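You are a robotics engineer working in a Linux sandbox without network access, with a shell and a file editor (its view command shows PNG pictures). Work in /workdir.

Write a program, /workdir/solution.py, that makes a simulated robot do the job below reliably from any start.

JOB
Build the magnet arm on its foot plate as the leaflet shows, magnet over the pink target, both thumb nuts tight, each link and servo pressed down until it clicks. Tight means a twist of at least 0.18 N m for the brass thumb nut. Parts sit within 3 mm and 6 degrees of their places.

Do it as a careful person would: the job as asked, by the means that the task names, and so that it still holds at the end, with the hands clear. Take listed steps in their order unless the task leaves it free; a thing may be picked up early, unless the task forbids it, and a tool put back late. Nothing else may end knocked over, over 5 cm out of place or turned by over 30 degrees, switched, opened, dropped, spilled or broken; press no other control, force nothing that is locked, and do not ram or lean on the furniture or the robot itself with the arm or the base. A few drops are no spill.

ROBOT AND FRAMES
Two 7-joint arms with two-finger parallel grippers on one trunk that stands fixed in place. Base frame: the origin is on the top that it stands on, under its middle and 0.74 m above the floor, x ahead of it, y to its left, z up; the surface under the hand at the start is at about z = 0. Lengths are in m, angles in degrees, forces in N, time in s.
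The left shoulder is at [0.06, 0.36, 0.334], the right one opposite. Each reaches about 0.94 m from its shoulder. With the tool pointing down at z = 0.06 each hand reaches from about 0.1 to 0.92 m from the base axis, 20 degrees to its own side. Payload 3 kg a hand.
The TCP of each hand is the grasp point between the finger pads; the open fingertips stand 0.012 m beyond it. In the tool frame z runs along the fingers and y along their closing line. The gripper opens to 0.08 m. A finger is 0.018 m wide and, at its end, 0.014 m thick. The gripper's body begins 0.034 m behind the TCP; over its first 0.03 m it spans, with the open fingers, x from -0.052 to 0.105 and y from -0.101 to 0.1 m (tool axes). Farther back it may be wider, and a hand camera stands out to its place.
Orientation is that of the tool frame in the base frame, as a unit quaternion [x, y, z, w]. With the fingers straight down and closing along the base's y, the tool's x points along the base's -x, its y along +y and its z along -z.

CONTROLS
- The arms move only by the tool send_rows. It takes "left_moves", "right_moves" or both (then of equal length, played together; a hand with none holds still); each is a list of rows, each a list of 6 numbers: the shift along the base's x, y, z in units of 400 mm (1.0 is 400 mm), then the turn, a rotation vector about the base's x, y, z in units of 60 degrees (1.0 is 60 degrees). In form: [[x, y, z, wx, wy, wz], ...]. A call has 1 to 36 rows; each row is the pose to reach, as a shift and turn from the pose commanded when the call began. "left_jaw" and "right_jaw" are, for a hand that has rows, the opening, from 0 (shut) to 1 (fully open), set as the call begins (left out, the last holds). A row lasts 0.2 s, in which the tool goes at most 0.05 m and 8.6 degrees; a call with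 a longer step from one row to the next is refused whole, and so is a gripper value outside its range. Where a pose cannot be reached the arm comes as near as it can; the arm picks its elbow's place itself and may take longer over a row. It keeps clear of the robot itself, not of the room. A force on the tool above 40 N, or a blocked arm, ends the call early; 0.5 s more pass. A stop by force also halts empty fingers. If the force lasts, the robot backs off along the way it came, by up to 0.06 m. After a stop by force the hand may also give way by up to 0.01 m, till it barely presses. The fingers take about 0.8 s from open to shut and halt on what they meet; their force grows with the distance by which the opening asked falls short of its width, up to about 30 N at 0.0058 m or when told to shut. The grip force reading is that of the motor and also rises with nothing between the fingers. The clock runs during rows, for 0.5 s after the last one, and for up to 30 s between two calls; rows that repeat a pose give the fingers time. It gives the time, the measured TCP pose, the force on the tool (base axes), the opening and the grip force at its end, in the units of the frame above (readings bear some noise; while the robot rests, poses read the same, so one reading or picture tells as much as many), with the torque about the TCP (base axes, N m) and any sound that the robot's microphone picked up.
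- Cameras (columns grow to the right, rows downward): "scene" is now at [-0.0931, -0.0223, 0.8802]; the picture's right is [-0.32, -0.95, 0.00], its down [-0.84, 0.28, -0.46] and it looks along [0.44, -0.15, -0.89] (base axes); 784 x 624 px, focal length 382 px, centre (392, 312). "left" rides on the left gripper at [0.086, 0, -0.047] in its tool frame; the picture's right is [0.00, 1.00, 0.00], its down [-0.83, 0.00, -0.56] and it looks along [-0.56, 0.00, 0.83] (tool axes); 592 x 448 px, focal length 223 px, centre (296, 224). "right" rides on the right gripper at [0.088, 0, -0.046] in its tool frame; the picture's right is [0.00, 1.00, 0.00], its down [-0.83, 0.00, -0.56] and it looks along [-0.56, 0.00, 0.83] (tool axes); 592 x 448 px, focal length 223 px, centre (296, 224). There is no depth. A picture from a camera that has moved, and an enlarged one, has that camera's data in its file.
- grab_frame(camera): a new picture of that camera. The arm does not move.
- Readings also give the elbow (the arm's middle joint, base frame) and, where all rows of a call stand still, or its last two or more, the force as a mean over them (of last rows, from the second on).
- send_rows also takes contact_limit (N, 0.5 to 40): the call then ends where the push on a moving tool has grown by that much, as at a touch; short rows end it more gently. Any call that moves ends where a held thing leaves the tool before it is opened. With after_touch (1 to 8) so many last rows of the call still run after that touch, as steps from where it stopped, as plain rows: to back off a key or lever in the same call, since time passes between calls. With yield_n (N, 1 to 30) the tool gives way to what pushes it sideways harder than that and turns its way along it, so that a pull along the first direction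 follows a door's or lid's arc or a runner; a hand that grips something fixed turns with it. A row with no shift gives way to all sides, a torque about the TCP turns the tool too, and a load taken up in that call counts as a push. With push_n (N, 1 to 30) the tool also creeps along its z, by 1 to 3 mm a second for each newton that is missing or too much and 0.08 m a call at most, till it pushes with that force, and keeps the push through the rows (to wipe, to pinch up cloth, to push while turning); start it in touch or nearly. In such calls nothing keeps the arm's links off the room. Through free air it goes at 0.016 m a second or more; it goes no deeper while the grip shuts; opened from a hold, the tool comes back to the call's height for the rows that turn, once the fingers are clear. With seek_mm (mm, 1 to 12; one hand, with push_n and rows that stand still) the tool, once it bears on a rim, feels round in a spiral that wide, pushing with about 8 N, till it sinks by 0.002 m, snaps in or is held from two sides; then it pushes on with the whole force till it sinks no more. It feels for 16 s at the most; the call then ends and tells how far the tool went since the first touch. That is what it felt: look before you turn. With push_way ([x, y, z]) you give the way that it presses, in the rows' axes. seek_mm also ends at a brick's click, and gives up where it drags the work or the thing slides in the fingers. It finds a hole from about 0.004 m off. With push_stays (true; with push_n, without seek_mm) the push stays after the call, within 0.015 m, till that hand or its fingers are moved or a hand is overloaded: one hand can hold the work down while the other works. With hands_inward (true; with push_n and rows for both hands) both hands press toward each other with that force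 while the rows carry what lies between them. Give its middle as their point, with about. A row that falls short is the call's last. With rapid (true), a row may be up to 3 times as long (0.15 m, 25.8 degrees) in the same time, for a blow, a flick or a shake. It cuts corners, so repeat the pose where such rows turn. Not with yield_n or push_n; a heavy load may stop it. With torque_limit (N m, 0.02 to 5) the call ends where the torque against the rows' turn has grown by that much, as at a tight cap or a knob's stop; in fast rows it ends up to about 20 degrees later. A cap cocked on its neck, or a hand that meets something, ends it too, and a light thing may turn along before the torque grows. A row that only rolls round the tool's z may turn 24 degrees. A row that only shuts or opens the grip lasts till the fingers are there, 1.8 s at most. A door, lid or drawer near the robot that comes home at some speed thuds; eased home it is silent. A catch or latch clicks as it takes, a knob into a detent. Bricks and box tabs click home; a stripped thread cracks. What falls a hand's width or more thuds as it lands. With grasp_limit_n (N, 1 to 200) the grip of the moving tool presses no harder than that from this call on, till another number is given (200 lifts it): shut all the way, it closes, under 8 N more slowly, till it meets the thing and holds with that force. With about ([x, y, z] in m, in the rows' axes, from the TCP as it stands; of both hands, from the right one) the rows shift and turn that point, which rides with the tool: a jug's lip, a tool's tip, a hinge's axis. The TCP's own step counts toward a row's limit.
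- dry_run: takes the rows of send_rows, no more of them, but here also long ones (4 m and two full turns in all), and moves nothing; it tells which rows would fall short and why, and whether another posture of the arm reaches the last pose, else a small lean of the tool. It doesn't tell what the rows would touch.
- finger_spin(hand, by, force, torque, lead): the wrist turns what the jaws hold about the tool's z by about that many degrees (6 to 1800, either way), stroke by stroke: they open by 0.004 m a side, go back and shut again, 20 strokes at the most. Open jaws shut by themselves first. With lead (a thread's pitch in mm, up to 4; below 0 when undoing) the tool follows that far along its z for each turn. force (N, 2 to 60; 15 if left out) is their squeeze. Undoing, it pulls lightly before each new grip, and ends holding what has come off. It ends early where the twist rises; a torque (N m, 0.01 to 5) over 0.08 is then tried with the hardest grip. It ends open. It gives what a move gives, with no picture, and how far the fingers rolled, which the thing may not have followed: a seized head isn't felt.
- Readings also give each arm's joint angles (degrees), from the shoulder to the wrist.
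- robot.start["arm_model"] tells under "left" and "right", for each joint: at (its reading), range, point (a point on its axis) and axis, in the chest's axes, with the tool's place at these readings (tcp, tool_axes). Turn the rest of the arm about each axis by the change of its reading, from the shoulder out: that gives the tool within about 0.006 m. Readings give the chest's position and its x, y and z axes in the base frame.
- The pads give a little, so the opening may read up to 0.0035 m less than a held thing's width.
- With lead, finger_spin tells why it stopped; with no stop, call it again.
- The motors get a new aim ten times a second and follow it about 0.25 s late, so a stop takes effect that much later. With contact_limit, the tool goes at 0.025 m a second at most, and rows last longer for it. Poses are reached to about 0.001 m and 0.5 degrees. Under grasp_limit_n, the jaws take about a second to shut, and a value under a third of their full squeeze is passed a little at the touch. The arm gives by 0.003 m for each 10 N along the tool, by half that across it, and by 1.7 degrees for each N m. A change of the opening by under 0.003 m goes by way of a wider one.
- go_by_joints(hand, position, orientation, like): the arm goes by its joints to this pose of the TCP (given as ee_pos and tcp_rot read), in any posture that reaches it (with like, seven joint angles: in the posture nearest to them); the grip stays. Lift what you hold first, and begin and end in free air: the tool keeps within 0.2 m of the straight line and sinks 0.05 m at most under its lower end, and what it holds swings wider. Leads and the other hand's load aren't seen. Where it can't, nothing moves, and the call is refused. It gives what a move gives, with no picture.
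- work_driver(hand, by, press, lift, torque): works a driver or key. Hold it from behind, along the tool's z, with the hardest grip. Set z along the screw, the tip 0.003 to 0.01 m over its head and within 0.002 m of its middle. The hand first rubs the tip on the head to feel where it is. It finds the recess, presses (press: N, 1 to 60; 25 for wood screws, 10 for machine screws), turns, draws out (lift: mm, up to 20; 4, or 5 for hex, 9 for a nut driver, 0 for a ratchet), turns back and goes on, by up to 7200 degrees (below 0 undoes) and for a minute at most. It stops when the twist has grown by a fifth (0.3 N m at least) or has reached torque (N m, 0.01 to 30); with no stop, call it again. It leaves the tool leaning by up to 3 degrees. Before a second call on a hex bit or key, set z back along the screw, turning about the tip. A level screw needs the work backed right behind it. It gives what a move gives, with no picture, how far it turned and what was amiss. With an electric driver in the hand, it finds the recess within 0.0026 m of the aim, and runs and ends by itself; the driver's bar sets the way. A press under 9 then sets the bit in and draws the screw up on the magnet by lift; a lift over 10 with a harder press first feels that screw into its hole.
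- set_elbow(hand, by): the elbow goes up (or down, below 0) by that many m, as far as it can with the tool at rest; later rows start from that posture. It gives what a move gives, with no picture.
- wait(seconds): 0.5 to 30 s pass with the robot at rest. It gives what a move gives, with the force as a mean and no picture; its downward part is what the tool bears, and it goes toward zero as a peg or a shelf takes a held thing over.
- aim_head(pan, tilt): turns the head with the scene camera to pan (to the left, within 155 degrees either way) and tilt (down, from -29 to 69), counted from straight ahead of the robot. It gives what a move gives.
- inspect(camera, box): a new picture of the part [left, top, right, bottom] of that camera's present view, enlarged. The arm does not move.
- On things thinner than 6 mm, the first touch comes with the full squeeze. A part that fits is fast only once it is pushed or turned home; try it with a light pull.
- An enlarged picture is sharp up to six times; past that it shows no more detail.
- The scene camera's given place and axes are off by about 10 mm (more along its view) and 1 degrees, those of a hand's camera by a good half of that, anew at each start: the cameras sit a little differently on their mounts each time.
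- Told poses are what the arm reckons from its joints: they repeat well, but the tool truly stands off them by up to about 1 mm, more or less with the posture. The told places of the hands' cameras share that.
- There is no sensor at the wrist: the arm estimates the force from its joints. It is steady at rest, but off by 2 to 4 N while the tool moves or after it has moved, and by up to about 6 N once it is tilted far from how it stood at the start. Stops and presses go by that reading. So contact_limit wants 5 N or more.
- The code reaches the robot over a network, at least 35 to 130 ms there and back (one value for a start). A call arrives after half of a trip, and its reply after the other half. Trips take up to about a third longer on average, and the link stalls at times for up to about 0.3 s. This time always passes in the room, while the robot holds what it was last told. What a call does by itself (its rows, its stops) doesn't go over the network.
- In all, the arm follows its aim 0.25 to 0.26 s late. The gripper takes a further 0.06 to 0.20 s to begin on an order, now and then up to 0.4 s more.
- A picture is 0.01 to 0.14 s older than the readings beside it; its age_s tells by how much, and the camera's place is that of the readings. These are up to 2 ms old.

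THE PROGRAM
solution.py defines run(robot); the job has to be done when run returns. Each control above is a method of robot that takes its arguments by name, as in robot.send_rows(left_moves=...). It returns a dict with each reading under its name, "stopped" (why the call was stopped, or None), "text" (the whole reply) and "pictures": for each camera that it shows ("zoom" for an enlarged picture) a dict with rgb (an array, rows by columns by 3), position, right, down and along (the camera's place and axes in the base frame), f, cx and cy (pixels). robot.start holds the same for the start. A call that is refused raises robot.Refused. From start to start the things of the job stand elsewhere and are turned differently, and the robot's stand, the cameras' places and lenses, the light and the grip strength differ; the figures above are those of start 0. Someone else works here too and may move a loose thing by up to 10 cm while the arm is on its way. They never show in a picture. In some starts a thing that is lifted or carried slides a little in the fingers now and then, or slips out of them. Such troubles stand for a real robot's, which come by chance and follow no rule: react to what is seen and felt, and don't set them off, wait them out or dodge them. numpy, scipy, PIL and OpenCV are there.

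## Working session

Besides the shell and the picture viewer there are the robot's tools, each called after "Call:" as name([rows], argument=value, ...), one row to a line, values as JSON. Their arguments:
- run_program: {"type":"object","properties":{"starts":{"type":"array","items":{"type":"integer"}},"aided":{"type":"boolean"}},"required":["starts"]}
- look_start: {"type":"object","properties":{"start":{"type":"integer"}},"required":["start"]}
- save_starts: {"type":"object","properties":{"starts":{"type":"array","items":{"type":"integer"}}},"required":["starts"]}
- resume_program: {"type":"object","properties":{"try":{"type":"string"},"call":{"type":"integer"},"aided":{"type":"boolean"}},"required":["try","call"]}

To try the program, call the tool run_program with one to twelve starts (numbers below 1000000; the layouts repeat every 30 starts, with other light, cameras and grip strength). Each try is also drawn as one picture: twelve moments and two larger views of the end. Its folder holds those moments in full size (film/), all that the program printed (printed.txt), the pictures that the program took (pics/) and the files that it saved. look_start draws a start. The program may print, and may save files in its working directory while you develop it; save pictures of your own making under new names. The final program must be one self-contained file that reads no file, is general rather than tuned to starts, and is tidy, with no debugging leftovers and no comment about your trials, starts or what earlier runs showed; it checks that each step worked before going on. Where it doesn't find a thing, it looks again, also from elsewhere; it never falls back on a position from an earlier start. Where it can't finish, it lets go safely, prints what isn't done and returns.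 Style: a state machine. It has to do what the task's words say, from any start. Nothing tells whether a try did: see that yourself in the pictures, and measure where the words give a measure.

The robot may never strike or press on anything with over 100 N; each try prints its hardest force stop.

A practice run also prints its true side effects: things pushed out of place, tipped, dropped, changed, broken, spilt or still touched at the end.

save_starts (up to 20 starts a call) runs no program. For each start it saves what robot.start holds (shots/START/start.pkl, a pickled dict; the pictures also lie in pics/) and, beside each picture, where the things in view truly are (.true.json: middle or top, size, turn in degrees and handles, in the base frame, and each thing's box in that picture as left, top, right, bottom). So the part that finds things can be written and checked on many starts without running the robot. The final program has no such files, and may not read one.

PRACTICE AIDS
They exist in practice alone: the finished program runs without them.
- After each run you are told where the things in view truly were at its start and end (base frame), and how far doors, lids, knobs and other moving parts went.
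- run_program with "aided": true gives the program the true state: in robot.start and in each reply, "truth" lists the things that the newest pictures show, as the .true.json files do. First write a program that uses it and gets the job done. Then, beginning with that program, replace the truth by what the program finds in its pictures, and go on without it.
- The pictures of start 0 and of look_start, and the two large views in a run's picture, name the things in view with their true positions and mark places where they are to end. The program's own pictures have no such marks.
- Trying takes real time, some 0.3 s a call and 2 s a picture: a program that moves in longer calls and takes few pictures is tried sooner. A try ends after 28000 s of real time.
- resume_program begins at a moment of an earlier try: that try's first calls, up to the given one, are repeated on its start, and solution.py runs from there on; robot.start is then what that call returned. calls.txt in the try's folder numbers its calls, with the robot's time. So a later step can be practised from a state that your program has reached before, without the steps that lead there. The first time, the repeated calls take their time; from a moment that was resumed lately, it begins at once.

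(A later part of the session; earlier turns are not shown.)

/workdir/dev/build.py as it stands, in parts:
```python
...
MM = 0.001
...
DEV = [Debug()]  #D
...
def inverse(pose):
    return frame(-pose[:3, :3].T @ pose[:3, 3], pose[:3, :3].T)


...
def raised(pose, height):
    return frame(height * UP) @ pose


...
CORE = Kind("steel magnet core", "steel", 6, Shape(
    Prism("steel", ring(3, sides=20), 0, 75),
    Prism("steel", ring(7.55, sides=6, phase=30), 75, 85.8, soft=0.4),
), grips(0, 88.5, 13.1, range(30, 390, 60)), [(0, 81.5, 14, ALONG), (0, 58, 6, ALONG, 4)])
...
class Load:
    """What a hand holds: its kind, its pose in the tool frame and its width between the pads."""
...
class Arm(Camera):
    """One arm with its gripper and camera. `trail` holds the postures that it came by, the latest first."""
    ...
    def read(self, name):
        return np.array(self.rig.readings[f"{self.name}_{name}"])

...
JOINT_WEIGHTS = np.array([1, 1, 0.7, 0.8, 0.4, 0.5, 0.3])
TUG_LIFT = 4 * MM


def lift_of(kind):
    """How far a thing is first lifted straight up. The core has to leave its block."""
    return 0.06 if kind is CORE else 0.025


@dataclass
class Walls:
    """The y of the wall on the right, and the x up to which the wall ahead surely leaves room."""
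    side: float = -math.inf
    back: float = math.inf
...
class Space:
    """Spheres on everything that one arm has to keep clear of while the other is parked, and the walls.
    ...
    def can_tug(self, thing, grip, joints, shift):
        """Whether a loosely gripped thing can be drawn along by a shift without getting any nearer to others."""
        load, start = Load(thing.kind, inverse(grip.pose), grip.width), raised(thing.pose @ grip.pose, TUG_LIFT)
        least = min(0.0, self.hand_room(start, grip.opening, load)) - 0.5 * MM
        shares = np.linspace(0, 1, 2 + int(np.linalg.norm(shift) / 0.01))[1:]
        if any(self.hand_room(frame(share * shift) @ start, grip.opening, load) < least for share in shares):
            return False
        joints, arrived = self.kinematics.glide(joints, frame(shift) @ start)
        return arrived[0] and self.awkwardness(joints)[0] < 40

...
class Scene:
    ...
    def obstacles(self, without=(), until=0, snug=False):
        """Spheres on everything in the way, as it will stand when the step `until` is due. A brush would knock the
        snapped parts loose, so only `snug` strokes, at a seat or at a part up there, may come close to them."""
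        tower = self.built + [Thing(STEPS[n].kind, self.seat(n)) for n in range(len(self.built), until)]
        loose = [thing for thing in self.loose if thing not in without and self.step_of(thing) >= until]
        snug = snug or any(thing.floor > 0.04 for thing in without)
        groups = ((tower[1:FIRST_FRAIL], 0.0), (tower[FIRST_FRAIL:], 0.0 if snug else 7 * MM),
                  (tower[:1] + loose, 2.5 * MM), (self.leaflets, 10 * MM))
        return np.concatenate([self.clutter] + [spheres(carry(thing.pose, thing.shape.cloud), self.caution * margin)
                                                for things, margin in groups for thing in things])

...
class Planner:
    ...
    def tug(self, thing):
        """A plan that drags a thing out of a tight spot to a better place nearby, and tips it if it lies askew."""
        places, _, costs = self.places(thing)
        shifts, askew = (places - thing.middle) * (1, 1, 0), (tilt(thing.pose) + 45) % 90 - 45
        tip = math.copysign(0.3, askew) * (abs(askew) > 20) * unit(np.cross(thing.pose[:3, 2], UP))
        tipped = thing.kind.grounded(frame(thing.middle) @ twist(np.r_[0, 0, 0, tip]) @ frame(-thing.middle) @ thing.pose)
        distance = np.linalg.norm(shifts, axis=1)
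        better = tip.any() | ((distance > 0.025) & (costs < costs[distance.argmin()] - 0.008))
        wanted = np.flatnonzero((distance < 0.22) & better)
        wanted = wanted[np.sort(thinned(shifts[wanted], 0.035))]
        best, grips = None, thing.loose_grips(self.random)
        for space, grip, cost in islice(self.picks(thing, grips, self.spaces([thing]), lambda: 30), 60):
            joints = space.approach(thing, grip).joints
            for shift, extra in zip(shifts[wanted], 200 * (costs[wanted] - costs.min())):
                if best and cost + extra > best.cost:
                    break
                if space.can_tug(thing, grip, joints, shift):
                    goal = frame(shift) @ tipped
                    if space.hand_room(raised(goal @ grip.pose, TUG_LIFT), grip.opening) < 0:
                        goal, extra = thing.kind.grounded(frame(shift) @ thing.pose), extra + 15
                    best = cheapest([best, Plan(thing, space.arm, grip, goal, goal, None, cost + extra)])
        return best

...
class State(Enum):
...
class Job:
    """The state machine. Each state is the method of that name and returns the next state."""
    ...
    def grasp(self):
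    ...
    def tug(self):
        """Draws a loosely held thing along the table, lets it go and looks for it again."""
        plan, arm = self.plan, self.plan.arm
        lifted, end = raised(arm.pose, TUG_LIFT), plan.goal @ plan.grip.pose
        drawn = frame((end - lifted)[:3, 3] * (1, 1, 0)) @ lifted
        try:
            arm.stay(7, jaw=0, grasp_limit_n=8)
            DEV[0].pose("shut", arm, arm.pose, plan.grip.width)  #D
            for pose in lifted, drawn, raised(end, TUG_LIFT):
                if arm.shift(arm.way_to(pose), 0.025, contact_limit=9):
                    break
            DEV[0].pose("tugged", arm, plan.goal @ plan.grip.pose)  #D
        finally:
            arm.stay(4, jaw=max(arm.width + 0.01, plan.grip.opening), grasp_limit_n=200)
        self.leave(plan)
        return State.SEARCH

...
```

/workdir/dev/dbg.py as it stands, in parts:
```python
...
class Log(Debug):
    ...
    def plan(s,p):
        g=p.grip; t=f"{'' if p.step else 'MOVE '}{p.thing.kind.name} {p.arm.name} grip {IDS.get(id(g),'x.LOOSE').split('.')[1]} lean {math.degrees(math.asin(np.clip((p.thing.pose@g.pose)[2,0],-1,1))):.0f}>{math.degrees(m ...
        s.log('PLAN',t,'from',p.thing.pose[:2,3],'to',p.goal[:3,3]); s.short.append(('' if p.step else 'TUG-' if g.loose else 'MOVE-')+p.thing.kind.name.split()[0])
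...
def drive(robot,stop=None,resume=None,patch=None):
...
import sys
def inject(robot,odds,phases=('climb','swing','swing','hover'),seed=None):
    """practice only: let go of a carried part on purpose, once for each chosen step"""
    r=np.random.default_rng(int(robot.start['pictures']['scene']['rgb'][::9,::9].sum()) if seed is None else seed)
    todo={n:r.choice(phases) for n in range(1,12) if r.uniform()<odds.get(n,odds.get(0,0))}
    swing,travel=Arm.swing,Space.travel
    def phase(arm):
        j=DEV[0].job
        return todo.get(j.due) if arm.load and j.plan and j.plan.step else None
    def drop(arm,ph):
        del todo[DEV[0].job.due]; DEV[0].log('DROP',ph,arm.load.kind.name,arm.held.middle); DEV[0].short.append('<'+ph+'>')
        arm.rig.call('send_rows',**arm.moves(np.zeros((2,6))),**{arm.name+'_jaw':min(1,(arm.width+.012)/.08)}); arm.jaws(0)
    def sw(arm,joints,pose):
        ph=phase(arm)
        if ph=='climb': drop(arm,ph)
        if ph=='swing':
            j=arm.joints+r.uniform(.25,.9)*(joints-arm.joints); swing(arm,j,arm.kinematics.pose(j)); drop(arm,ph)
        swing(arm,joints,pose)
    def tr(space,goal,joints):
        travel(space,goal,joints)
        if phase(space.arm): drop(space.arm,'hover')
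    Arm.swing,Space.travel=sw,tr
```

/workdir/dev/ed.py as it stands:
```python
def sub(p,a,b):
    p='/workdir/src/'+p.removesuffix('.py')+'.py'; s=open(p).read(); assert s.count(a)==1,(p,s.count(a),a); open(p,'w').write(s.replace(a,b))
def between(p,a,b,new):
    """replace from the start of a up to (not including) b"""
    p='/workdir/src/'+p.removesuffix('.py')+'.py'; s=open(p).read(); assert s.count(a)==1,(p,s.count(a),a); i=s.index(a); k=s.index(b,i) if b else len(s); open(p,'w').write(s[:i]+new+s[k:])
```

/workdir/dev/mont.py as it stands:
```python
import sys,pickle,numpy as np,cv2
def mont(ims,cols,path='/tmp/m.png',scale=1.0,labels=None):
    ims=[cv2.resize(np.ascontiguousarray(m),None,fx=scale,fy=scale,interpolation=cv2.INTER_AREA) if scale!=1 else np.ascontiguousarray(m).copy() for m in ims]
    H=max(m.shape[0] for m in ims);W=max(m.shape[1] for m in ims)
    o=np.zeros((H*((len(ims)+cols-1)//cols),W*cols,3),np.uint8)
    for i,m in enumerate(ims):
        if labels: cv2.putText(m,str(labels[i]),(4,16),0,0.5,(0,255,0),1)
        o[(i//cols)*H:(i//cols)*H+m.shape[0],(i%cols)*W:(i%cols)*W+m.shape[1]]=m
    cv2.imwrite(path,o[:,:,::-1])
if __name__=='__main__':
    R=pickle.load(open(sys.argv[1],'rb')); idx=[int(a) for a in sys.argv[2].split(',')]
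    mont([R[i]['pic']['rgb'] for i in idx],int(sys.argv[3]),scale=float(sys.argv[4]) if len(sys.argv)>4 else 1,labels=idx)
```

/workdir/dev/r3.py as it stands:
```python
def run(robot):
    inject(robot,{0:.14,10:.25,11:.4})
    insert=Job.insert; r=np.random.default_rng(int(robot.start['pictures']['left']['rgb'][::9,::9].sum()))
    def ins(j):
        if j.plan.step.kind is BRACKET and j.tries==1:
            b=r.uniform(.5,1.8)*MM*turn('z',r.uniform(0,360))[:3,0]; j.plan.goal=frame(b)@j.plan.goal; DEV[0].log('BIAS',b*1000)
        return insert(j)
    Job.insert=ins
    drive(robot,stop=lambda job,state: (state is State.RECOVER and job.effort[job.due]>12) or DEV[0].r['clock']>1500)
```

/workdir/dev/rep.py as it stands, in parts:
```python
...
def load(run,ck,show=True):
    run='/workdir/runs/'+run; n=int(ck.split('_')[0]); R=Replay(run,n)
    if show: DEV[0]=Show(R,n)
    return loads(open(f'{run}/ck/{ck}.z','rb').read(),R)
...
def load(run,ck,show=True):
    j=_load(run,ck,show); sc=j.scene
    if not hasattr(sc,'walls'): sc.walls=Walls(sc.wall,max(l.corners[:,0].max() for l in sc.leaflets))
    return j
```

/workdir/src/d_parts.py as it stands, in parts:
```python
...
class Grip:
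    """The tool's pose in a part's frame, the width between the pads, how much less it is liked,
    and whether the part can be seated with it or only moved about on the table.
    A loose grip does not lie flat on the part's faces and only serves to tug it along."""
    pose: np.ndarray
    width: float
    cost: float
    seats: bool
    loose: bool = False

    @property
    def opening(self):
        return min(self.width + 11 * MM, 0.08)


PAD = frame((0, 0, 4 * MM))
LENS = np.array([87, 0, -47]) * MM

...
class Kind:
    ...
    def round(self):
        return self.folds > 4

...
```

```bash
cd /workdir/dev; export OMP_NUM_THREADS=1 OPENBLAS_NUM_THREADS=1; cat > _a.py <<'E'
import pickle,glob,math,numpy as np,os
for run in sorted(glob.glob('../runs/0[23]*')):
    if not os.path.exists(run+'/rec.pkl'): continue
    last={}; f=open(run+'/rec.pkl','rb')
    try:
        while True:
            r=pickle.load(f)
            T=r[3] and r[3].get('truth')
            if T and r[3].get('pictures'):
                for t in (T['things'] if isinstance(T,dict) else T): last[t['name']]=t
    except Exception: pass
    c=last.get('steel magnet core')
    if not c or c['centre'][2]<.2: continue
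    b=last['base servo']; o=np.array(b['centre'][:2])
    g=lambda n:(np.array(last[n]['centre'][:2])-o)*1000
    print(os.path.basename(run),np.round(o,4),'core',np.round(g('steel magnet core'),1),round(c['centre'][2]*1000,1),'coil',np.round(g('red magnet coil'),1),'yaws',[round((last[n]['yaw']+135)%90-45,1) for n in ('base servo','grey turntable','shoulder servo','red link','elbow servo','yellow link','blue magnet bracket')])
print(list(last)); print({k:v for k,v in last.items() if 'plate' in k or 'target' in k})
E
python -B _a.py
```

```text
024_start30 [ 0.354 -0.17 ] core [   1. -139.] 222.0 coil [   0. -139.] yaws [0.0, 0.0, 0.0, 0.0, 0.0, 0.0, 0.0]
024_start38 [0.354 0.03 ] core [  -1. -138.] 222.0 coil [  -1. -138.] yaws [0.0, 0.0, 0.0, 0.0, 0.0, 0.0, -1.0]
025_start31 [0.354 0.03 ] core [   2. -137.] 222.0 coil [   2. -137.] yaws [0.0, 0.0, 0.0, 0.0, 0.0, 0.0, 1.0]
025_start32 [0.354 0.029] core [   0. -137.] 222.0 coil [   0. -138.] yaws [0.0, 0.0, 0.0, 0.0, -1.0, 0.0, 0.0]
025_start35 [ 0.354 -0.069] core [   0. -137.] 222.0 coil [   0. -137.] yaws [0.0, 0.0, 0.0, 0.0, 0.0, 0.0, 0.0]
025_start36 [0.354 0.03 ] core [   0. -139.] 222.0 coil [   1. -139.] yaws [0.0, 0.0, 0.0, 0.0, 0.0, 0.0, -1.0]
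025_start39 [ 0.354 -0.17 ] core [   1. -137.] 222.0 coil [   1. -137.] yaws [0.0, 0.0, 0.0, 0.0, 0.0, 0.0, 0.0]
025_start46 [0.354 0.031] core [   1. -139.] 222.0 coil [   0. -139.] yaws [0.0, 0.0, 0.0, 0.0, 0.0, 0.0, 0.0]
026_start60 [ 0.355 -0.17 ] core [   1. -137.] 222.0 coil [   1. -138.] yaws [0.0, 0.0, 0.0, 0.0, 0.0, 0.0, 1.0]
026_start62 [0.354 0.03 ] core [   1. -138.] 222.0 coil [   0. -138.] yaws [0.0, 0.0, 0.0, 0.0, 0.0, 0.0, 0.0]
026_start72 [0.354 0.03 ] core [  -1. -138.] 222.0 coil [   0. -138.] yaws [0.0, 0.0, 0.0, 0.0, 0.0, 0.0, 0.0]
031_start103 [0.354 0.081] core [   1. -137.] 222.0 coil [   1. -137.] yaws [0.0, 0.0, 0.0, 0.0, 0.0, 0.0, 0.0]
031_start106 [0.354 0.03 ] core [   1. -138.] 222.0 coil [   1. -138.] yaws [0.0, 0.0, 0.0, 0.0, 0.0, 0.0, 0.0]
031_start90 [ 0.354 -0.17 ] core [   0. -138.] 222.0 coil [   0. -138.] yaws [0.0, 0.0, 0.0, 0.0, 0.0, 0.0, -1.0]
031_start93 [0.354 0.08 ] core [   1. -139.] 222.0 coil [   0. -139.] yaws [0.0, 0.0, 0.0, 0.0, 0.0, 0.0, 0.0]
031_start94 [0.354 0.03 ] core [   0. -136.] 222.0 coil [   0. -137.] yaws [0.0, 1.0, 0.0, 0.0, 0.0, 0.0, 0.0]
031_start97 [0.354 0.029] core [   0. -137.] 222.0 coil [   0. -137.] yaws [0.0, 0.0, 0.0, 0.0, 0.0, 0.0, 0.0]
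031_start98 [0.354 0.03 ] core [   0. -137.] 326.0 coil [  -2. -139.] yaws [0.0, 0.0, 0.0, 0.0, -1.0, -1.0, -2.0]
032_start100 [0.354 0.031] core [   1. -138.] 222.0 coil [   1. -138.] yaws [0.0, 0.0, 0.0, 0.0, 0.0, 0.0, 0.0]
035_start122 [0.354 0.029] core [   1. -136.] 222.0 coil [   1. -137.] yaws [0.0, 0.0, 0.0, 0.0, 0.0, 0.0, 0.0]
035_start125 [ 0.354 -0.07 ] core [   0. -138.] 222.0 coil [   0. -137.] yaws [0.0, 0.0, 0.0, 0.0, 0.0, 0.0, 0.0]
035_start129 [ 0.354 -0.17 ] core [   0. -138.] 222.0 coil [   0. -138.] yaws [0.0, 0.0, 0.0, 0.0, 0.0, 0.0, 0.0]
035_start131 [ 0.354 -0.169] core [   2. -137.] 222.0 coil [   2. -137.] yaws [0.0, 0.0, 0.0, 0.0, 0.0, 0.0, 1.0]
035_start132 [0.354 0.03 ] core [   0. -137.] 222.0 coil [   0. -137.] yaws [0.0, 0.0, 0.0, 0.0, 0.0, 0.0, 0.0]
035_start137 [0.354 0.031] core [   3. -139.] 222.0 coil [   2. -139.] yaws [0.0, 0.0, 0.0, 0.0, 0.0, 0.0, 2.0]
035_start138 [0.354 0.029] core [   1. -136.] 222.0 coil [   1. -137.] yaws [0.0, 0.0, 0.0, 0.0, 0.0, 0.0, 0.0]
['base servo', 'red magnet coil', 'steel magnet core', 'brass thumb nut', 'grey turntable', 'shoulder servo', 'red link', 'elbow servo', 'yellow link', 'blue magnet bracket', 'magnet arm leaflet', 'drilled wood block', 'gear drive leaflet', 'red thumb nut', 'blue bridge', 'green scrap tray', 'black output gear', 'stripped brown gear', 'new white gear']
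{}
```

```bash
cd /workdir/dev; export OMP_NUM_THREADS=1 OPENBLAS_NUM_THREADS=1; grep -n "TUG_LIFT" ../src/*; cat > /tmp/e.py <<'E'
from ed import *
sub('h_space','''TUG_LIFT = 4 * MM
''','')
sub('h_space','''    return 0.06 if kind is CORE else 0.025
''','''    return 0.06 if kind is CORE else 0.025


def tug_lift(thing):
    """How far a loosely held thing is lifted: just off the table, but well off the built arm."""
    return 0.025 if thing.perched else 4 * MM
''')
sub('h_space','''        load, start = Load(thing.kind, inverse(grip.pose), grip.width), raised(thing.pose @ grip.pose, TUG_LIFT)
''','''        load, start = Load(thing.kind, inverse(grip.pose), grip.width), raised(thing.pose @ grip.pose, tug_lift(thing))
''')
sub('k_planner','raised(goal @ grip.pose, TUG_LIFT)','raised(goal @ grip.pose, tug_lift(thing))')
sub('l_job','raised(arm.pose, TUG_LIFT), plan.goal','raised(arm.pose, tug_lift(plan.thing)), plan.goal')
sub('l_job','raised(end, TUG_LIFT):','raised(end, 4 * MM):')
sub('d_parts','''    @property
    def upright(self):''','''    @property
    def perched(self):
        """Whether the thing is up on the built arm."""
        return self.floor > 0.04

    @property
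    def upright(self):''')
sub('j_scene','any(thing.floor > 0.04 for thing in without)','any(thing.perched for thing in without)')
E
python -B - < /tmp/e.py
python - <<'E'
s=open('dbg.py').read()
s=s.replace("phases=('climb','swing','swing','hover')","phases=('lift','climb','climb','swing','swing','swing','hover')")
s=s.replace("    Arm.swing,Space.travel=sw,tr","""    grasp=Job.grasp
    def gr(j):
        st=grasp(j)
        if st is State.ALIGN and phase(j.plan.arm)=='lift': drop(j.plan.arm,'lift')
        return st
    Arm.swing,Space.travel,Job.grasp=sw,tr,gr""")
open('dbg.py','w').write(s)
open('r3.py','w').write('''def run(robot):
    inject(robot,{0:.15,10:.3,11:.5})
    drive(robot,stop=lambda job,state: (state is State.RECOVER and job.effort[job.due]>11) or DEV[0].r['clock']>1450)
''')
E
cd ..; sh dev/mk2.sh dev/r3.py; cat dev/mk2.sh; cd dev; python -B _a.py >/dev/null; cat > _b.py <<'E'
from rep import *
j=load('035_start120','848_CHOOSE',False); th=[t for t in j.scene.loose if t.kind is CORE]; j.scene.caution=.3; p=j.planner.tug(th[0]); print(p and (p.arm.name,p.step is not None,p.grip.loose,p.cost,j.scene.caution,p.goal[:3,3]))
E
python -B _b.py
```

```text
../src/h_space.py:32:TUG_LIFT = 4 * MM
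../src/h_space.py:199:        load, start = Load(thing.kind, inverse(grip.pose), grip.width), raised(thing.pose @ grip.pose, TUG_LIFT)
../src/k_planner.py:213:                    if space.hand_room(raised(goal @ grip.pose, TUG_LIFT), grip.opening) < 0:
../src/l_job.py:277:        lifted, end = raised(arm.pose, TUG_LIFT), plan.goal @ plan.grip.pose
../src/l_job.py:282:            for pose in lifted, drawn, raised(end, TUG_LIFT):
cd /workdir; cat src/[a-z]_*.py > dev/build.py
(echo "import sys,os; sys.dont_write_bytecode=True; sys.path.insert(0,'/workdir/dev'); os.environ['OMP_NUM_THREADS']=os.environ['OPENBLAS_NUM_THREADS']='1'"; echo "from dbg import *"; cat $1) > solution.py
('right', False, True, np.float64(30.452204788951974), 0.3, array([ 0.34, -0.47,  0.  ]))
```

Call:
run_program(starts=[150,151,153,154,155,157,158,160,163,164,166,169], aided=true)

```text
start 150: the program ran to its end; ended at 1251 s after 838 calls; force stops 1, the hardest at 40 N; side effects: none; picture: runs/036_start150/film.png
truly, at the start (base frame, m): base servo middle [0.303, -0.005, 0.024], turned -155.0 degrees; red magnet coil middle [0.402, 0.169, 0.027], turned -78.0 degrees; steel magnet core middle [0.319, -0.598, 0.047], turned 117.0 degrees; brass thumb nut middle [0.458, -0.259, 0.008], turned -107.0 degrees; brass thumb nut middle [0.2, 0.061, 0.008], turned -145.0 degrees; grey turntable middle [0.439, -0.006, 0.011], turned -75.0 degrees; shoulder servo middle [0.2, -0.079, 0.026], turned 124.0 degrees; red link middle [0.429, -0.339, 0.055], turned -128.0 degrees; yellow link middle [0.238, -0.32, 0.018], turned -70.0 degrees; blue magnet bracket middle [0.355, -0.458, 0.006], turned -76.0 degrees; drilled wood block middle [0.319, -0.598, 0.025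], turned -63.0 degrees; magnet arm leaflet middle [0.596, -0.276, 0.133], turned -89.0 degrees; gear drive leaflet middle [0.593, 0.25, 0.133], turned -90.0 degrees
truly, at the end (base frame, m): base servo middle [0.354, -0.17, 0.037], turned 90.0 degrees; red magnet coil middle [0.356, -0.307, 0.227], turned 164.0 degrees; steel magnet core middle [0.355, -0.306, 0.222], turned -89.0 degrees; brass thumb nut middle [0.354, -0.213, 0.057], turned 131.0 degrees; brass thumb nut middle [0.354, -0.127, 0.057], turned -118.0 degrees; grey turntable middle [0.354, -0.17, 0.064], turned 90.0 degrees; shoulder servo middle [0.354, -0.17, 0.088], turned 90.0 degrees; red link middle [0.354, -0.17, 0.143], turned -90.0 degrees; elbow servo middle [0.354, -0.17, 0.207], turned -89.0 degrees; yellow link middle [0.355, -0.211, 0.225], turned -90.0 degrees; blue magnet bracket middle [0.355, -0.288, 0.237], turned -89.0 degrees
The magnet arm is built.
base <lift> [85 the base servo slipped out of the left hand] base brass MOVE-red brass grey <climb> [341 the grey turntable slipped out of the left hand] MOVE-grey [350 something on the table has been moved] grey shoulder <swing> [407 the shoulder servo slipped out of the left hand] MOVE-shoulder shoulder red elbow <hover> [512 the elbow servo slipped out of the right hand] elbow [524 the elbow servo is not where it was] MOVE-elbow MOVE-elbow [542 something on the table has been moved] MOVE-elbow elbow [592 the elbow servo slipped out of the right hand] elbow MOVE-yellow yellow blue red steel steel <swing> [768 the steel magnet core slipped out of the right hand] MOVE-steel steel | built 11 t 1251 calls 838 cpu 353 mem 232

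start 151: the program ran to its end; ended at 1021 s after 665 calls; force stops 0; side effects: none; picture: runs/036_start151/film.png
truly, at the start (base frame, m): base servo middle [0.326, 0.236, 0.024], turned -16.0 degrees; red magnet coil middle [0.303, 0.356, 0.027], turned -148.0 degrees; steel magnet core middle [0.391, -0.334, 0.047], turned 110.0 degrees; brass thumb nut middle [0.202, -0.093, 0.008], turned 5.0 degrees; brass thumb nut middle [0.368, -0.236, 0.008], turned -162.0 degrees; grey turntable middle [0.233, 0.043, 0.011], turned 137.0 degrees; shoulder servo middle [0.136, 0.219, 0.026], turned -124.0 degrees; red link middle [0.185, -0.035, 0.055], turned -157.0 degrees; elbow servo middle [0.451, 0.031, 0.021], turned 93.0 degrees; yellow link middle [0.255, -0.205, 0.018], turned -101.0 degrees; blue magnet bracket middle [0.163, -0.239, 0.006], turned 103.0 degrees; magnet arm leaflet middle [0.598, -0.045, 0.133], turned -88.0 degrees; drilled wood block middle [0.391, -0.334, 0.025], turned -70.0 degrees; gear drive leaflet middle [0.593, 0.45, 0.133], turned -90.0 degrees
truly, at the end (base frame, m): base servo middle [0.355, 0.03, 0.037], turned 90.0 degrees; red magnet coil middle [0.355, -0.108, 0.227], turned -57.0 degrees; steel magnet core middle [0.354, -0.108, 0.222], turned -30.0 degrees; brass thumb nut middle [0.354, -0.013, 0.057], turned 31.0 degrees; brass thumb nut middle [0.354, 0.073, 0.057], turned -169.0 degrees; grey turntable middle [0.355, 0.03, 0.064], turned 90.0 degrees; shoulder servo middle [0.355, 0.03, 0.088], turned -90.0 degrees; red link middle [0.355, 0.03, 0.143], turned -90.0 degrees; elbow servo middle [0.355, 0.03, 0.207], turned -91.0 degrees; yellow link middle [0.354, -0.011, 0.225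], turned -90.0 degrees; blue magnet bracket middle [0.354, -0.088, 0.237], turned -89.0 degrees
The magnet arm is built.
MOVE-elbow [83 the elbow servo slipped out of the left hand] base brass [135 the brass thumb nut slipped out of the left hand] brass MOVE-brass brass grey shoulder <lift> [397 the shoulder servo slipped out of the right hand] shoulder red TUG-elbow MOVE-elbow [489 there is no room to grasp the elbow servo] MOVE-elbow elbow yellow blue red steel steel | built 11 t 1021 calls 665 cpu 268 mem 221

start 153: the program ran to its end; ended at 762 s after 530 calls; force stops 0; side effects: none; picture: runs/036_start153/film.png
truly, at the start (base frame, m): base servo middle [0.433, 0.021, 0.024], turned -102.0 degrees; red magnet coil middle [0.355, 0.286, 0.027], turned -167.0 degrees; steel magnet core middle [0.181, -0.16, 0.047], turned 102.0 degrees; brass thumb nut middle [0.245, 0.124, 0.008], turned -5.0 degrees; brass thumb nut middle [0.272, -0.016, 0.008], turned 23.0 degrees; grey turntable middle [0.265, -0.156, 0.011], turned -70.0 degrees; shoulder servo middle [0.178, 0.069, 0.026], turned 122.0 degrees; red link middle [0.29, -0.311, 0.055], turned -151.0 degrees; elbow servo middle [0.347, -0.196, 0.021], turned -21.0 degrees; yellow link middle [0.123, 0.173, 0.018], turned 11.0 degrees; blue magnet bracket middle [0.438, -0.288, 0.006], turned -177.0 degrees; magnet arm leaflet middle [0.587, -0.008, 0.133], turned -86.0 degrees
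truly, at the end (base frame, m): base servo middle [0.355, 0.08, 0.037], turned 90.0 degrees; red magnet coil middle [0.355, -0.057, 0.227], turned -107.0 degrees; steel magnet core middle [0.356, -0.057, 0.222], turned 89.0 degrees; brass thumb nut middle [0.354, 0.123, 0.057], turned 16.0 degrees; brass thumb nut middle [0.354, 0.037, 0.057], turned -137.0 degrees; grey turntable middle [0.355, 0.08, 0.064], turned -90.0 degrees; shoulder servo middle [0.355, 0.08, 0.088], turned -90.0 degrees; red link middle [0.355, 0.08, 0.143], turned -90.0 degrees; elbow servo middle [0.355, 0.079, 0.207], turned -90.0 degrees; yellow link middle [0.355, 0.038, 0.225], turned -90.0 degrees; blue magnet bracket middle [0.355, -0.038, 0.237], turned -90.0 degrees
The magnet arm is built.
base brass brass grey shoulder red elbow MOVE-yellow yellow blue red steel | built 11 t 761 calls 530 cpu 158 mem 221

start 154: the program ran to its end; ended at 810 s after 545 calls; force stops 0; side effects: none; picture: runs/036_start154/film.png
truly, at the start (base frame, m): base servo middle [0.201, -0.054, 0.024], turned 175.0 degrees; red magnet coil middle [0.454, -0.069, 0.027], turned 119.0 degrees; steel magnet core middle [0.357, -0.356, 0.047], turned 85.0 degrees; brass thumb nut middle [0.299, 0.337, 0.008], turned -76.0 degrees; brass thumb nut middle [0.282, 0.097, 0.008], turned -160.0 degrees; grey turntable middle [0.179, 0.068, 0.011], turned -21.0 degrees; shoulder servo middle [0.435, 0.145, 0.026], turned -92.0 degrees; red link middle [0.431, -0.279, 0.055], turned -5.0 degrees; elbow servo middle [0.239, -0.451, 0.021], turned 147.0 degrees; yellow link middle [0.21, -0.136, 0.018], turned 18.0 degrees; blue magnet bracket middle [0.342, -0.226, 0.006],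 turned -57.0 degrees; magnet arm leaflet middle [0.602, -0.051, 0.133], turned -92.0 degrees; drilled wood block middle [0.357, -0.356, 0.025], turned -95.0 degrees
truly, at the end (base frame, m): base servo middle [0.354, 0.03, 0.037], turned -90.0 degrees; red magnet coil middle [0.354, -0.107, 0.227], turned 29.0 degrees; steel magnet core middle [0.354, -0.107, 0.222], turned 90.0 degrees; brass thumb nut middle [0.354, -0.013, 0.057], turned -172.0 degrees; brass thumb nut middle [0.354, 0.073, 0.057], turned 71.0 degrees; grey turntable middle [0.354, 0.03, 0.064], turned -90.0 degrees; shoulder servo middle [0.354, 0.03, 0.088], turned -90.0 degrees; red link middle [0.354, 0.03, 0.143], turned -90.0 degrees; elbow servo middle [0.354, 0.03, 0.207], turned 90.0 degrees; yellow link middle [0.354, -0.012, 0.225], turned -90.0 degrees; blue magnet bracket middle [0.354, -0.088, 0.237], turned -90.0 degrees
The magnet arm is built.
base brass brass grey shoulder red elbow yellow blue red [486 there is no room to grasp the red magnet coil] red steel | built 11 t 810 calls 545 cpu 179 mem 221

start 155: the program ran to its end; ended at 957 s after 667 calls; force stops 0; side effects: none; picture: runs/036_start155/film.png
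truly, at the start (base frame, m): base servo middle [0.25, 0.196, 0.024], turned 179.0 degrees; red magnet coil middle [0.071, 0.207, 0.027], turned 175.0 degrees; steel magnet core middle [0.338, -0.409, 0.047], turned 96.0 degrees; brass thumb nut middle [0.393, 0.115, 0.008], turned -30.0 degrees; brass thumb nut middle [0.155, 0.052, 0.008], turned -72.0 degrees; grey turntable middle [0.359, 0.032, 0.011], turned 141.0 degrees; shoulder servo middle [0.274, 0.056, 0.026], turned 138.0 degrees; red link middle [0.399, -0.302, 0.055], turned 129.0 degrees; elbow servo middle [0.471, -0.078, 0.021], turned 90.0 degrees; yellow link middle [0.155, -0.183, 0.018], turned -29.0 degrees; blue magnet bracket middle [0.468, -0.507, 0.006], turned -122.0 degrees; magnet arm leaflet middle [0.609, -0.092, 0.133], turned -89.0 degrees; drilled wood block middle [0.338, -0.409, 0.025], turned -84.0 degrees; gear drive leaflet middle [0.593, 0.35, 0.133], turned -90.0 degrees
truly, at the end (base frame, m): base servo middle [0.354, -0.069, 0.036], turned -90.0 degrees; red magnet coil middle [0.354, -0.208, 0.227], turned -6.0 degrees; steel magnet core middle [0.353, -0.208, 0.222], turned 90.0 degrees; brass thumb nut middle [0.354, -0.027, 0.057], turned -15.0 degrees; brass thumb nut middle [0.354, -0.113, 0.057], turned 152.0 degrees; grey turntable middle [0.354, -0.069, 0.064], turned 90.0 degrees; shoulder servo middle [0.354, -0.069, 0.088], turned 90.0 degrees; red link middle [0.354, -0.07, 0.143], turned 90.0 degrees; elbow servo middle [0.354, -0.07, 0.207], turned 90.0 degrees; yellow link middle [0.354, -0.111, 0.225], turned -90.0 degrees; blue magnet bracket middle [0.354, -0.188, 0.237], turned -90.0 degrees
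The magnet arm is built.
MOVE-elbow base [95 the base servo is not where it was] base brass brass MOVE-shoulder grey <swing> [348 the grey turntable slipped out of the right hand] grey shoulder red elbow <lift> [465 the elbow servo slipped out of the left hand] elbow MOVE-yellow yellow <swing> [534 the yellow link slipped out of the left hand] yellow blue red steel steel | built 11 t 957 calls 667 cpu 234 mem 224

start 157: the program ran to its end; ended at 779 s after 552 calls; force stops 0; side effects: none; picture: runs/036_start157/film.png
truly, at the start (base frame, m): base servo middle [0.451, 0.029, 0.024], turned -107.0 degrees; red magnet coil middle [0.308, 0.234, 0.027], turned -18.0 degrees; steel magnet core middle [0.385, -0.294, 0.047], turned 106.0 degrees; brass thumb nut middle [0.248, 0.196, 0.008], turned 152.0 degrees; brass thumb nut middle [0.314, -0.186, 0.008], turned -153.0 degrees; grey turntable middle [0.223, 0.076, 0.011], turned -136.0 degrees; shoulder servo middle [0.127, 0.031, 0.026], turned 23.0 degrees; red link middle [0.444, -0.198, 0.055], turned 82.0 degrees; elbow servo middle [0.463, -0.087, 0.021], turned 112.0 degrees; yellow link middle [0.166, -0.065, 0.018], turned -15.0 degrees; blue magnet bracket middle [0.168, -0.143, 0.006], turned -154.0 degrees; magnet arm leaflet middle [0.609, -0.008, 0.133], turned -87.0 degrees; drilled wood block middle [0.385, -0.294, 0.025], turned -74.0 degrees
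truly, at the end (base frame, m): base servo middle [0.354, 0.03, 0.036], turned -90.0 degrees; red magnet coil middle [0.355, -0.108, 0.227], turned 44.0 degrees; steel magnet core middle [0.355, -0.108, 0.222], turned -13.0 degrees; brass thumb nut middle [0.354, 0.073, 0.057], turned 170.0 degrees; brass thumb nut middle [0.354, -0.013, 0.057], turned -105.0 degrees; grey turntable middle [0.354, 0.03, 0.064], turned 90.0 degrees; shoulder servo middle [0.354, 0.03, 0.088], turned -90.0 degrees; red link middle [0.354, 0.029, 0.143], turned 90.0 degrees; elbow servo middle [0.354, 0.029, 0.207], turned 90.0 degrees; yellow link middle [0.354, -0.012, 0.225], turned -90.0 degrees; blue magnet bracket middle [0.355, -0.089, 0.237], turned -89.0 degrees
The magnet arm is built.
base brass brass grey shoulder red elbow yellow blue red steel steel <hover> [527 the steel magnet core slipped out of the left hand] steel | built 11 t 779 calls 552 cpu 143 mem 223

start 158: the program ran to its end; ended at 939 s after 665 calls; force stops 0; side effects: none; picture: runs/036_start158/film.png
truly, at the start (base frame, m): base servo middle [0.162, -0.043, 0.024], turned -122.0 degrees; red magnet coil middle [0.316, 0.316, 0.027], turned -8.0 degrees; steel magnet core middle [0.214, -0.3, 0.047], turned 64.0 degrees; brass thumb nut middle [0.228, 0.131, 0.008], turned 146.0 degrees; brass thumb nut middle [0.228, 0.206, 0.008], turned 152.0 degrees; grey turntable middle [0.384, 0.327, 0.011], turned -65.0 degrees; shoulder servo middle [0.174, 0.051, 0.026], turned 0.0 degrees; red link middle [0.389, -0.203, 0.055], turned -173.0 degrees; elbow servo middle [0.311, -0.199, 0.021], turned -180.0 degrees; yellow link middle [0.258, -0.052, 0.018], turned -89.0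 degrees; blue magnet bracket middle [0.448, -0.147, 0.006], turned 79.0 degrees; magnet arm leaflet middle [0.609, -0.014, 0.133], turned -90.0 degrees; drilled wood block middle [0.214, -0.3, 0.025], turned -116.0 degrees
truly, at the end (base frame, m): base servo middle [0.354, 0.03, 0.036], turned 90.0 degrees; red magnet coil middle [0.353, -0.107, 0.227], turned 50.0 degrees; steel magnet core middle [0.353, -0.107, 0.222], turned 90.0 degrees; brass thumb nut middle [0.354, 0.073, 0.057], turned 160.0 degrees; brass thumb nut middle [0.354, -0.013, 0.057], turned 170.0 degrees; grey turntable middle [0.354, 0.03, 0.064], turned -90.0 degrees; shoulder servo middle [0.354, 0.03, 0.088], turned 90.0 degrees; red link middle [0.354, 0.03, 0.143], turned -90.0 degrees; elbow servo middle [0.354, 0.029, 0.207], turned -90.0 degrees; yellow link middle [0.354, -0.012, 0.225], turned -90.0 degrees; blue magnet bracket middle [0.353, -0.088, 0.237], turned -92.0 degrees
The magnet arm is built.
base brass brass grey <swing> [305 the grey turntable slipped out of the left hand] grey shoulder red <climb> [388 the red link slipped out of the left hand] red elbow [431 the elbow servo slipped out of the left hand] elbow <swing> [451 the elbow servo slipped out of the left hand] elbow MOVE-yellow yellow blue red steel <climb> [624 the steel magnet core slipped out of the left hand] steel | built 11 t 939 calls 665 cpu 228 mem 224

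start 160: the program ran to its end; ended at 958 s after 645 calls; force stops 0; side effects: none; picture: runs/036_start160/film.png
truly, at the start (base frame, m): base servo middle [0.137, -0.049, 0.024], turned 176.0 degrees; red magnet coil middle [0.169, 0.229, 0.027], turned -14.0 degrees; steel magnet core middle [0.222, -0.272, 0.047], turned 71.0 degrees; brass thumb nut middle [0.416, 0.372, 0.008], turned 57.0 degrees; brass thumb nut middle [0.43, 0.178, 0.008], turned -167.0 degrees; grey turntable middle [0.449, -0.072, 0.011], turned -153.0 degrees; shoulder servo middle [0.258, -0.056, 0.026], turned -60.0 degrees; red link middle [0.236, 0.026, 0.055], turned 41.0 degrees; elbow servo middle [0.338, -0.376, 0.021], turned -176.0 degrees; yellow link middle [0.198, -0.158, 0.018], turned 14.0 degrees; blue magnet bracket middle [0.346, -0.211, 0.006], turned 116.0 degrees; magnet arm leaflet middle [0.604, 0.003, 0.133], turned -91.0 degrees
truly, at the end (base frame, m): base servo middle [0.355, 0.03, 0.036], turned 90.0 degrees; red magnet coil middle [0.355, -0.107, 0.227], turned -74.0 degrees; steel magnet core middle [0.355, -0.108, 0.222], turned 30.0 degrees; brass thumb nut middle [0.354, -0.013, 0.057], turned -112.0 degrees; brass thumb nut middle [0.354, 0.073, 0.057], turned 34.0 degrees; grey turntable middle [0.355, 0.03, 0.064], turned -90.0 degrees; shoulder servo middle [0.355, 0.03, 0.088], turned 90.0 degrees; red link middle [0.355, 0.03, 0.143], turned -90.0 degrees; elbow servo middle [0.355, 0.03, 0.207], turned 90.0 degrees; yellow link middle [0.355, -0.011, 0.225], turned -90.0 degrees; blue magnet bracket middle [0.355, -0.088, 0.237], turned -90.0 degrees
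The magnet arm is built.
MOVE-base [74 the base servo is not where it was] MOVE-red base brass brass grey shoulder <climb> [377 the shoulder servo slipped out of the left hand] shoulder red elbow yellow [482 there is no room to grasp the yellow link] MOVE-yellow yellow blue red steel steel | built 11 t 958 calls 645 cpu 198 mem 220

start 163: the program ran to its end; ended at 1109 s after 736 calls; force stops 0; side effects: arm bracket is still touched; picture: runs/036_start163/film.png
truly, at the start (base frame, m): base servo middle [0.367, 0.338, 0.024], turned -178.0 degrees; red magnet coil middle [0.309, 0.228, 0.027], turned 172.0 degrees; steel magnet core middle [0.308, -0.335, 0.047], turned 93.0 degrees; brass thumb nut middle [0.383, 0.27, 0.008], turned 84.0 degrees; brass thumb nut middle [0.259, 0.187, 0.008], turned -49.0 degrees; grey turntable middle [0.342, 0.477, 0.011], turned -118.0 degrees; shoulder servo middle [0.263, 0.306, 0.026], turned -12.0 degrees; red link middle [0.331, -0.268, 0.055], turned -71.0 degrees; elbow servo middle [0.226, -0.043, 0.021], turned 85.0 degrees; yellow link middle [0.032, 0.187, 0.018], turned 17.0 degrees; blue magnet bracket middle [0.418, -0.166, 0.006], turned -174.0 degrees; magnet arm leaflet middle [0.588, -0.058, 0.133], turned -86.0 degrees; gear drive leaflet middle [0.593, 0.5, 0.133], turned -90.0 degrees; drilled wood block middle [0.308, -0.335, 0.025], turned -87.0 degrees; red thumb nut middle [0.224, 0.491, 0.081], turned -90.0 degrees; blue bridge middle [0.224, 0.51, 0.052], turned -90.0 degrees
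truly, at the end (base frame, m): base servo middle [0.354, 0.08, 0.037], turned 90.0 degrees; red magnet coil middle [0.309, 0.228, 0.027], turned 172.0 degrees; steel magnet core middle [0.308, -0.335, 0.047], turned 93.0 degrees; brass thumb nut middle [0.354, 0.123, 0.057], turned -53.0 degrees; brass thumb nut middle [0.354, 0.037, 0.057], turned -28.0 degrees; grey turntable middle [0.354, 0.08, 0.064], turned -90.0 degrees; shoulder servo middle [0.354, 0.08, 0.088], turned 90.0 degrees; red link middle [0.354, 0.08, 0.143], turned -90.0 degrees; elbow servo middle [0.354, 0.08, 0.207], turned 90.0 degrees; yellow link middle [0.354, 0.039, 0.225], turned -90.0 degrees; blue magnet bracket middle [0.355, -0.037, 0.237], turned -90.0 degrees; magnet arm leaflet middle [0.588, -0.058, 0.133], turned -86.0 degrees; drilled wood block middle [0.308, -0.335, 0.025], turned -87.0 degrees
base brass <swing> [104 the brass thumb nut slipped out of the right hand] brass brass <lift> [238 the brass thumb nut slipped out of the right hand] brass grey shoulder red elbow MOVE-yellow yellow blue [566 the blue magnet bracket slipped out of the right hand] TUG-blue blue [609 the blue magnet bracket slipped out of the right hand] blue [639 the blue magnet bracket does not click] [657 the blue magnet bracket does not click] [675 the blue magnet bracket does not click] blue [717 the blue magnet bracket does not click] [736 the blue magnet bracket does not click] | built 8 t 1109 calls 736 cpu 264 mem 223

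start 164: the program ran to its end; ended at 843 s after 598 calls; force stops 0; side effects: none; picture: runs/036_start164/film.png
truly, at the start (base frame, m): base servo middle [0.205, 0.076, 0.024], turned -14.0 degrees; red magnet coil middle [0.444, 0.127, 0.027], turned 116.0 degrees; steel magnet core middle [0.406, -0.333, 0.047], turned 84.0 degrees; brass thumb nut middle [0.464, -0.155, 0.008], turned -171.0 degrees; brass thumb nut middle [0.408, -0.265, 0.008], turned 57.0 degrees; grey turntable middle [0.224, 0.244, 0.011], turned 149.0 degrees; shoulder servo middle [0.328, 0.183, 0.026], turned -168.0 degrees; red link middle [0.341, -0.417, 0.055], turned -82.0 degrees; elbow servo middle [0.233, -0.149, 0.021], turned 162.0 degrees; yellow link middle [0.142, -0.14, 0.018], turned -51.0 degrees; blue magnet bracket middle [0.28, -0.287, 0.006], turned -39.0 degrees; magnet arm leaflet middle [0.603, -0.088, 0.133], turned -90.0 degrees; drilled wood block middle [0.406, -0.333, 0.025], turned -96.0 degrees
truly, at the end (base frame, m): base servo middle [0.354, -0.019, 0.037], turned -90.0 degrees; red magnet coil middle [0.355, -0.158, 0.227], turned -3.0 degrees; steel magnet core middle [0.355, -0.158, 0.222], turned -150.0 degrees; brass thumb nut middle [0.354, 0.023, 0.057], turned -119.0 degrees; brass thumb nut middle [0.354, -0.063, 0.057], turned 79.0 degrees; grey turntable middle [0.354, -0.019, 0.064], turned 90.0 degrees; shoulder servo middle [0.354, -0.019, 0.088], turned 90.0 degrees; red link middle [0.354, -0.02, 0.143], turned 90.0 degrees; elbow servo middle [0.354, -0.02, 0.207], turned -90.0 degrees; yellow link middle [0.354, -0.061, 0.225], turned -90.0 degrees; blue magnet bracket middle [0.354, -0.137,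 0.237], turned -90.0 degrees
The magnet arm is built.
base brass MOVE-brass brass grey shoulder <lift> [346 the shoulder servo slipped out of the right hand] shoulder red elbow <lift> [429 the elbow servo slipped out of the left hand] elbow yellow blue red steel steel steel | built 11 t 843 calls 598 cpu 192 mem 220

start 166: the program ran to its end; ended at 921 s after 647 calls; force stops 0; side effects: none; picture: runs/036_start166/film.png
truly, at the start (base frame, m): base servo middle [0.382, 0.33, 0.024], turned 157.0 degrees; red magnet coil middle [0.226, 0.32, 0.027], turned 174.0 degrees; steel magnet core middle [0.156, -0.238, 0.047], turned 116.0 degrees; brass thumb nut middle [0.33, 0.256, 0.008], turned -102.0 degrees; brass thumb nut middle [0.456, 0.054, 0.008], turned 165.0 degrees; grey turntable middle [0.242, -0.006, 0.011], turned 112.0 degrees; shoulder servo middle [0.386, 0.17, 0.026], turned -3.0 degrees; red link middle [0.425, -0.248, 0.055], turned -52.0 degrees; elbow servo middle [0.417, -0.153, 0.021], turned -154.0 degrees; yellow link middle [0.226, 0.192, 0.018], turned 10.0 degrees; blue magnet bracket middle [0.269, -0.205, 0.006], turned -17.0 degrees; gear drive leaflet middle [0.593, 0.45, 0.133], turned -90.0 degrees; magnet arm leaflet middle [0.599, -0.012, 0.133], turned -93.0 degrees; red thumb nut middle [0.224, 0.441, 0.081], turned -90.0 degrees; black output gear middle [0.224, 0.441, 0.048], turned -90.0 degrees; blue bridge middle [0.224, 0.46, 0.052], turned -90.0 degrees
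truly, at the end (base frame, m): base servo middle [0.354, 0.03, 0.037], turned 90.0 degrees; red magnet coil middle [0.354, -0.108, 0.227], turned 120.0 degrees; steel magnet core middle [0.355, -0.108, 0.222], turned -30.0 degrees; brass thumb nut middle [0.354, -0.013, 0.057], turned 135.0 degrees; brass thumb nut middle [0.354, 0.073, 0.057], turned 70.0 degrees; grey turntable middle [0.354, 0.03, 0.064], turned 90.0 degrees; shoulder servo middle [0.354, 0.03, 0.088], turned -90.0 degrees; red link middle [0.354, 0.029, 0.143], turned -90.0 degrees; elbow servo middle [0.354, 0.029, 0.207], turned 90.0 degrees; yellow link middle [0.354, -0.012, 0.225], turned -90.0 degrees; blue magnet bracket middle [0.354, -0.089, 0.237], turned -90.0 degrees
The magnet arm is built.
base [68 something on the table has been moved] base brass brass grey <swing> [310 the grey turntable slipped out of the left hand] grey shoulder red elbow yellow blue red <climb> [519 the red magnet coil slipped out of the right hand] TUG-red MOVE-red red steel steel | built 11 t 921 calls 647 cpu 206 mem 220

start 169: the program ran to its end; ended at 953 s after 638 calls; force stops 0; side effects: arm core is still touched; picture: runs/036_start169/film.png
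truly, at the start (base frame, m): base servo middle [0.348, 0.298, 0.024], turned 7.0 degrees; red magnet coil middle [0.229, 0.207, 0.027], turned -96.0 degrees; steel magnet core middle [0.207, -0.219, 0.047], turned 88.0 degrees; brass thumb nut middle [0.433, -0.024, 0.008], turned 174.0 degrees; brass thumb nut middle [0.406, -0.221, 0.008], turned 0.0 degrees; grey turntable middle [0.405, 0.177, 0.011], turned -40.0 degrees; shoulder servo middle [0.307, 0.153, 0.026], turned -70.0 degrees; red link middle [0.397, -0.422, 0.055], turned -126.0 degrees; elbow servo middle [0.233, -0.074, 0.021], turned -58.0 degrees; yellow link middle [0.125, -0.097, 0.018], turned -9.0 degrees; blue magnet bracket middle [0.424, -0.293, 0.006], turned -91.0 degrees; magnet arm leaflet middle [0.6, -0.057, 0.133], turned -89.0 degrees; drilled wood block middle [0.207, -0.219, 0.025], turned -92.0 degrees
truly, at the end (base frame, m): base servo middle [0.354, 0.03, 0.037], turned -90.0 degrees; red magnet coil middle [0.355, -0.168, 0.018], turned -180.0 degrees; steel magnet core middle [0.357, -0.107, 0.3], turned -27.0 degrees; brass thumb nut middle [0.354, -0.013, 0.057], turned -158.0 degrees; brass thumb nut middle [0.354, 0.073, 0.057], turned -164.0 degrees; grey turntable middle [0.354, 0.03, 0.064], turned 90.0 degrees; shoulder servo middle [0.354, 0.03, 0.088], turned -90.0 degrees; red link middle [0.354, -0.022, 0.116], turned -88.0 degrees; elbow servo middle [0.354, -0.083, 0.137], turned -88.0 degrees; yellow link middle [0.354, -0.113, 0.103], turned -88.0 degrees; blue magnet bracket middle [0.355, -0.149, 0.035], turned -90.0 degrees; magnet arm leaflet middle [0.6, -0.057, 0.133], turned -89.0 degrees; drilled wood block middle [0.209, -0.224, 0.025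], turned -86.0 degrees
base [71 the base servo is not where it was] base brass brass grey shoulder red elbow yellow blue red steel [544 the steel magnet core slipped out of the left hand] TUG-steel MOVE-steel steel [637 the steel magnet core does not slide in] [638 the left hand cannot reach the goal with this grip] [638 the left hand cannot reach the goal with this grip] [638 the left hand cannot reach the goal with this grip] [638 the left hand cannot reach the goal with this grip] [638 the left hand cannot reach the goal with this grip] [638 the left hand cannot reach the goal with this grip] | built 10 t 953 calls 638 cpu 198 mem 230
```

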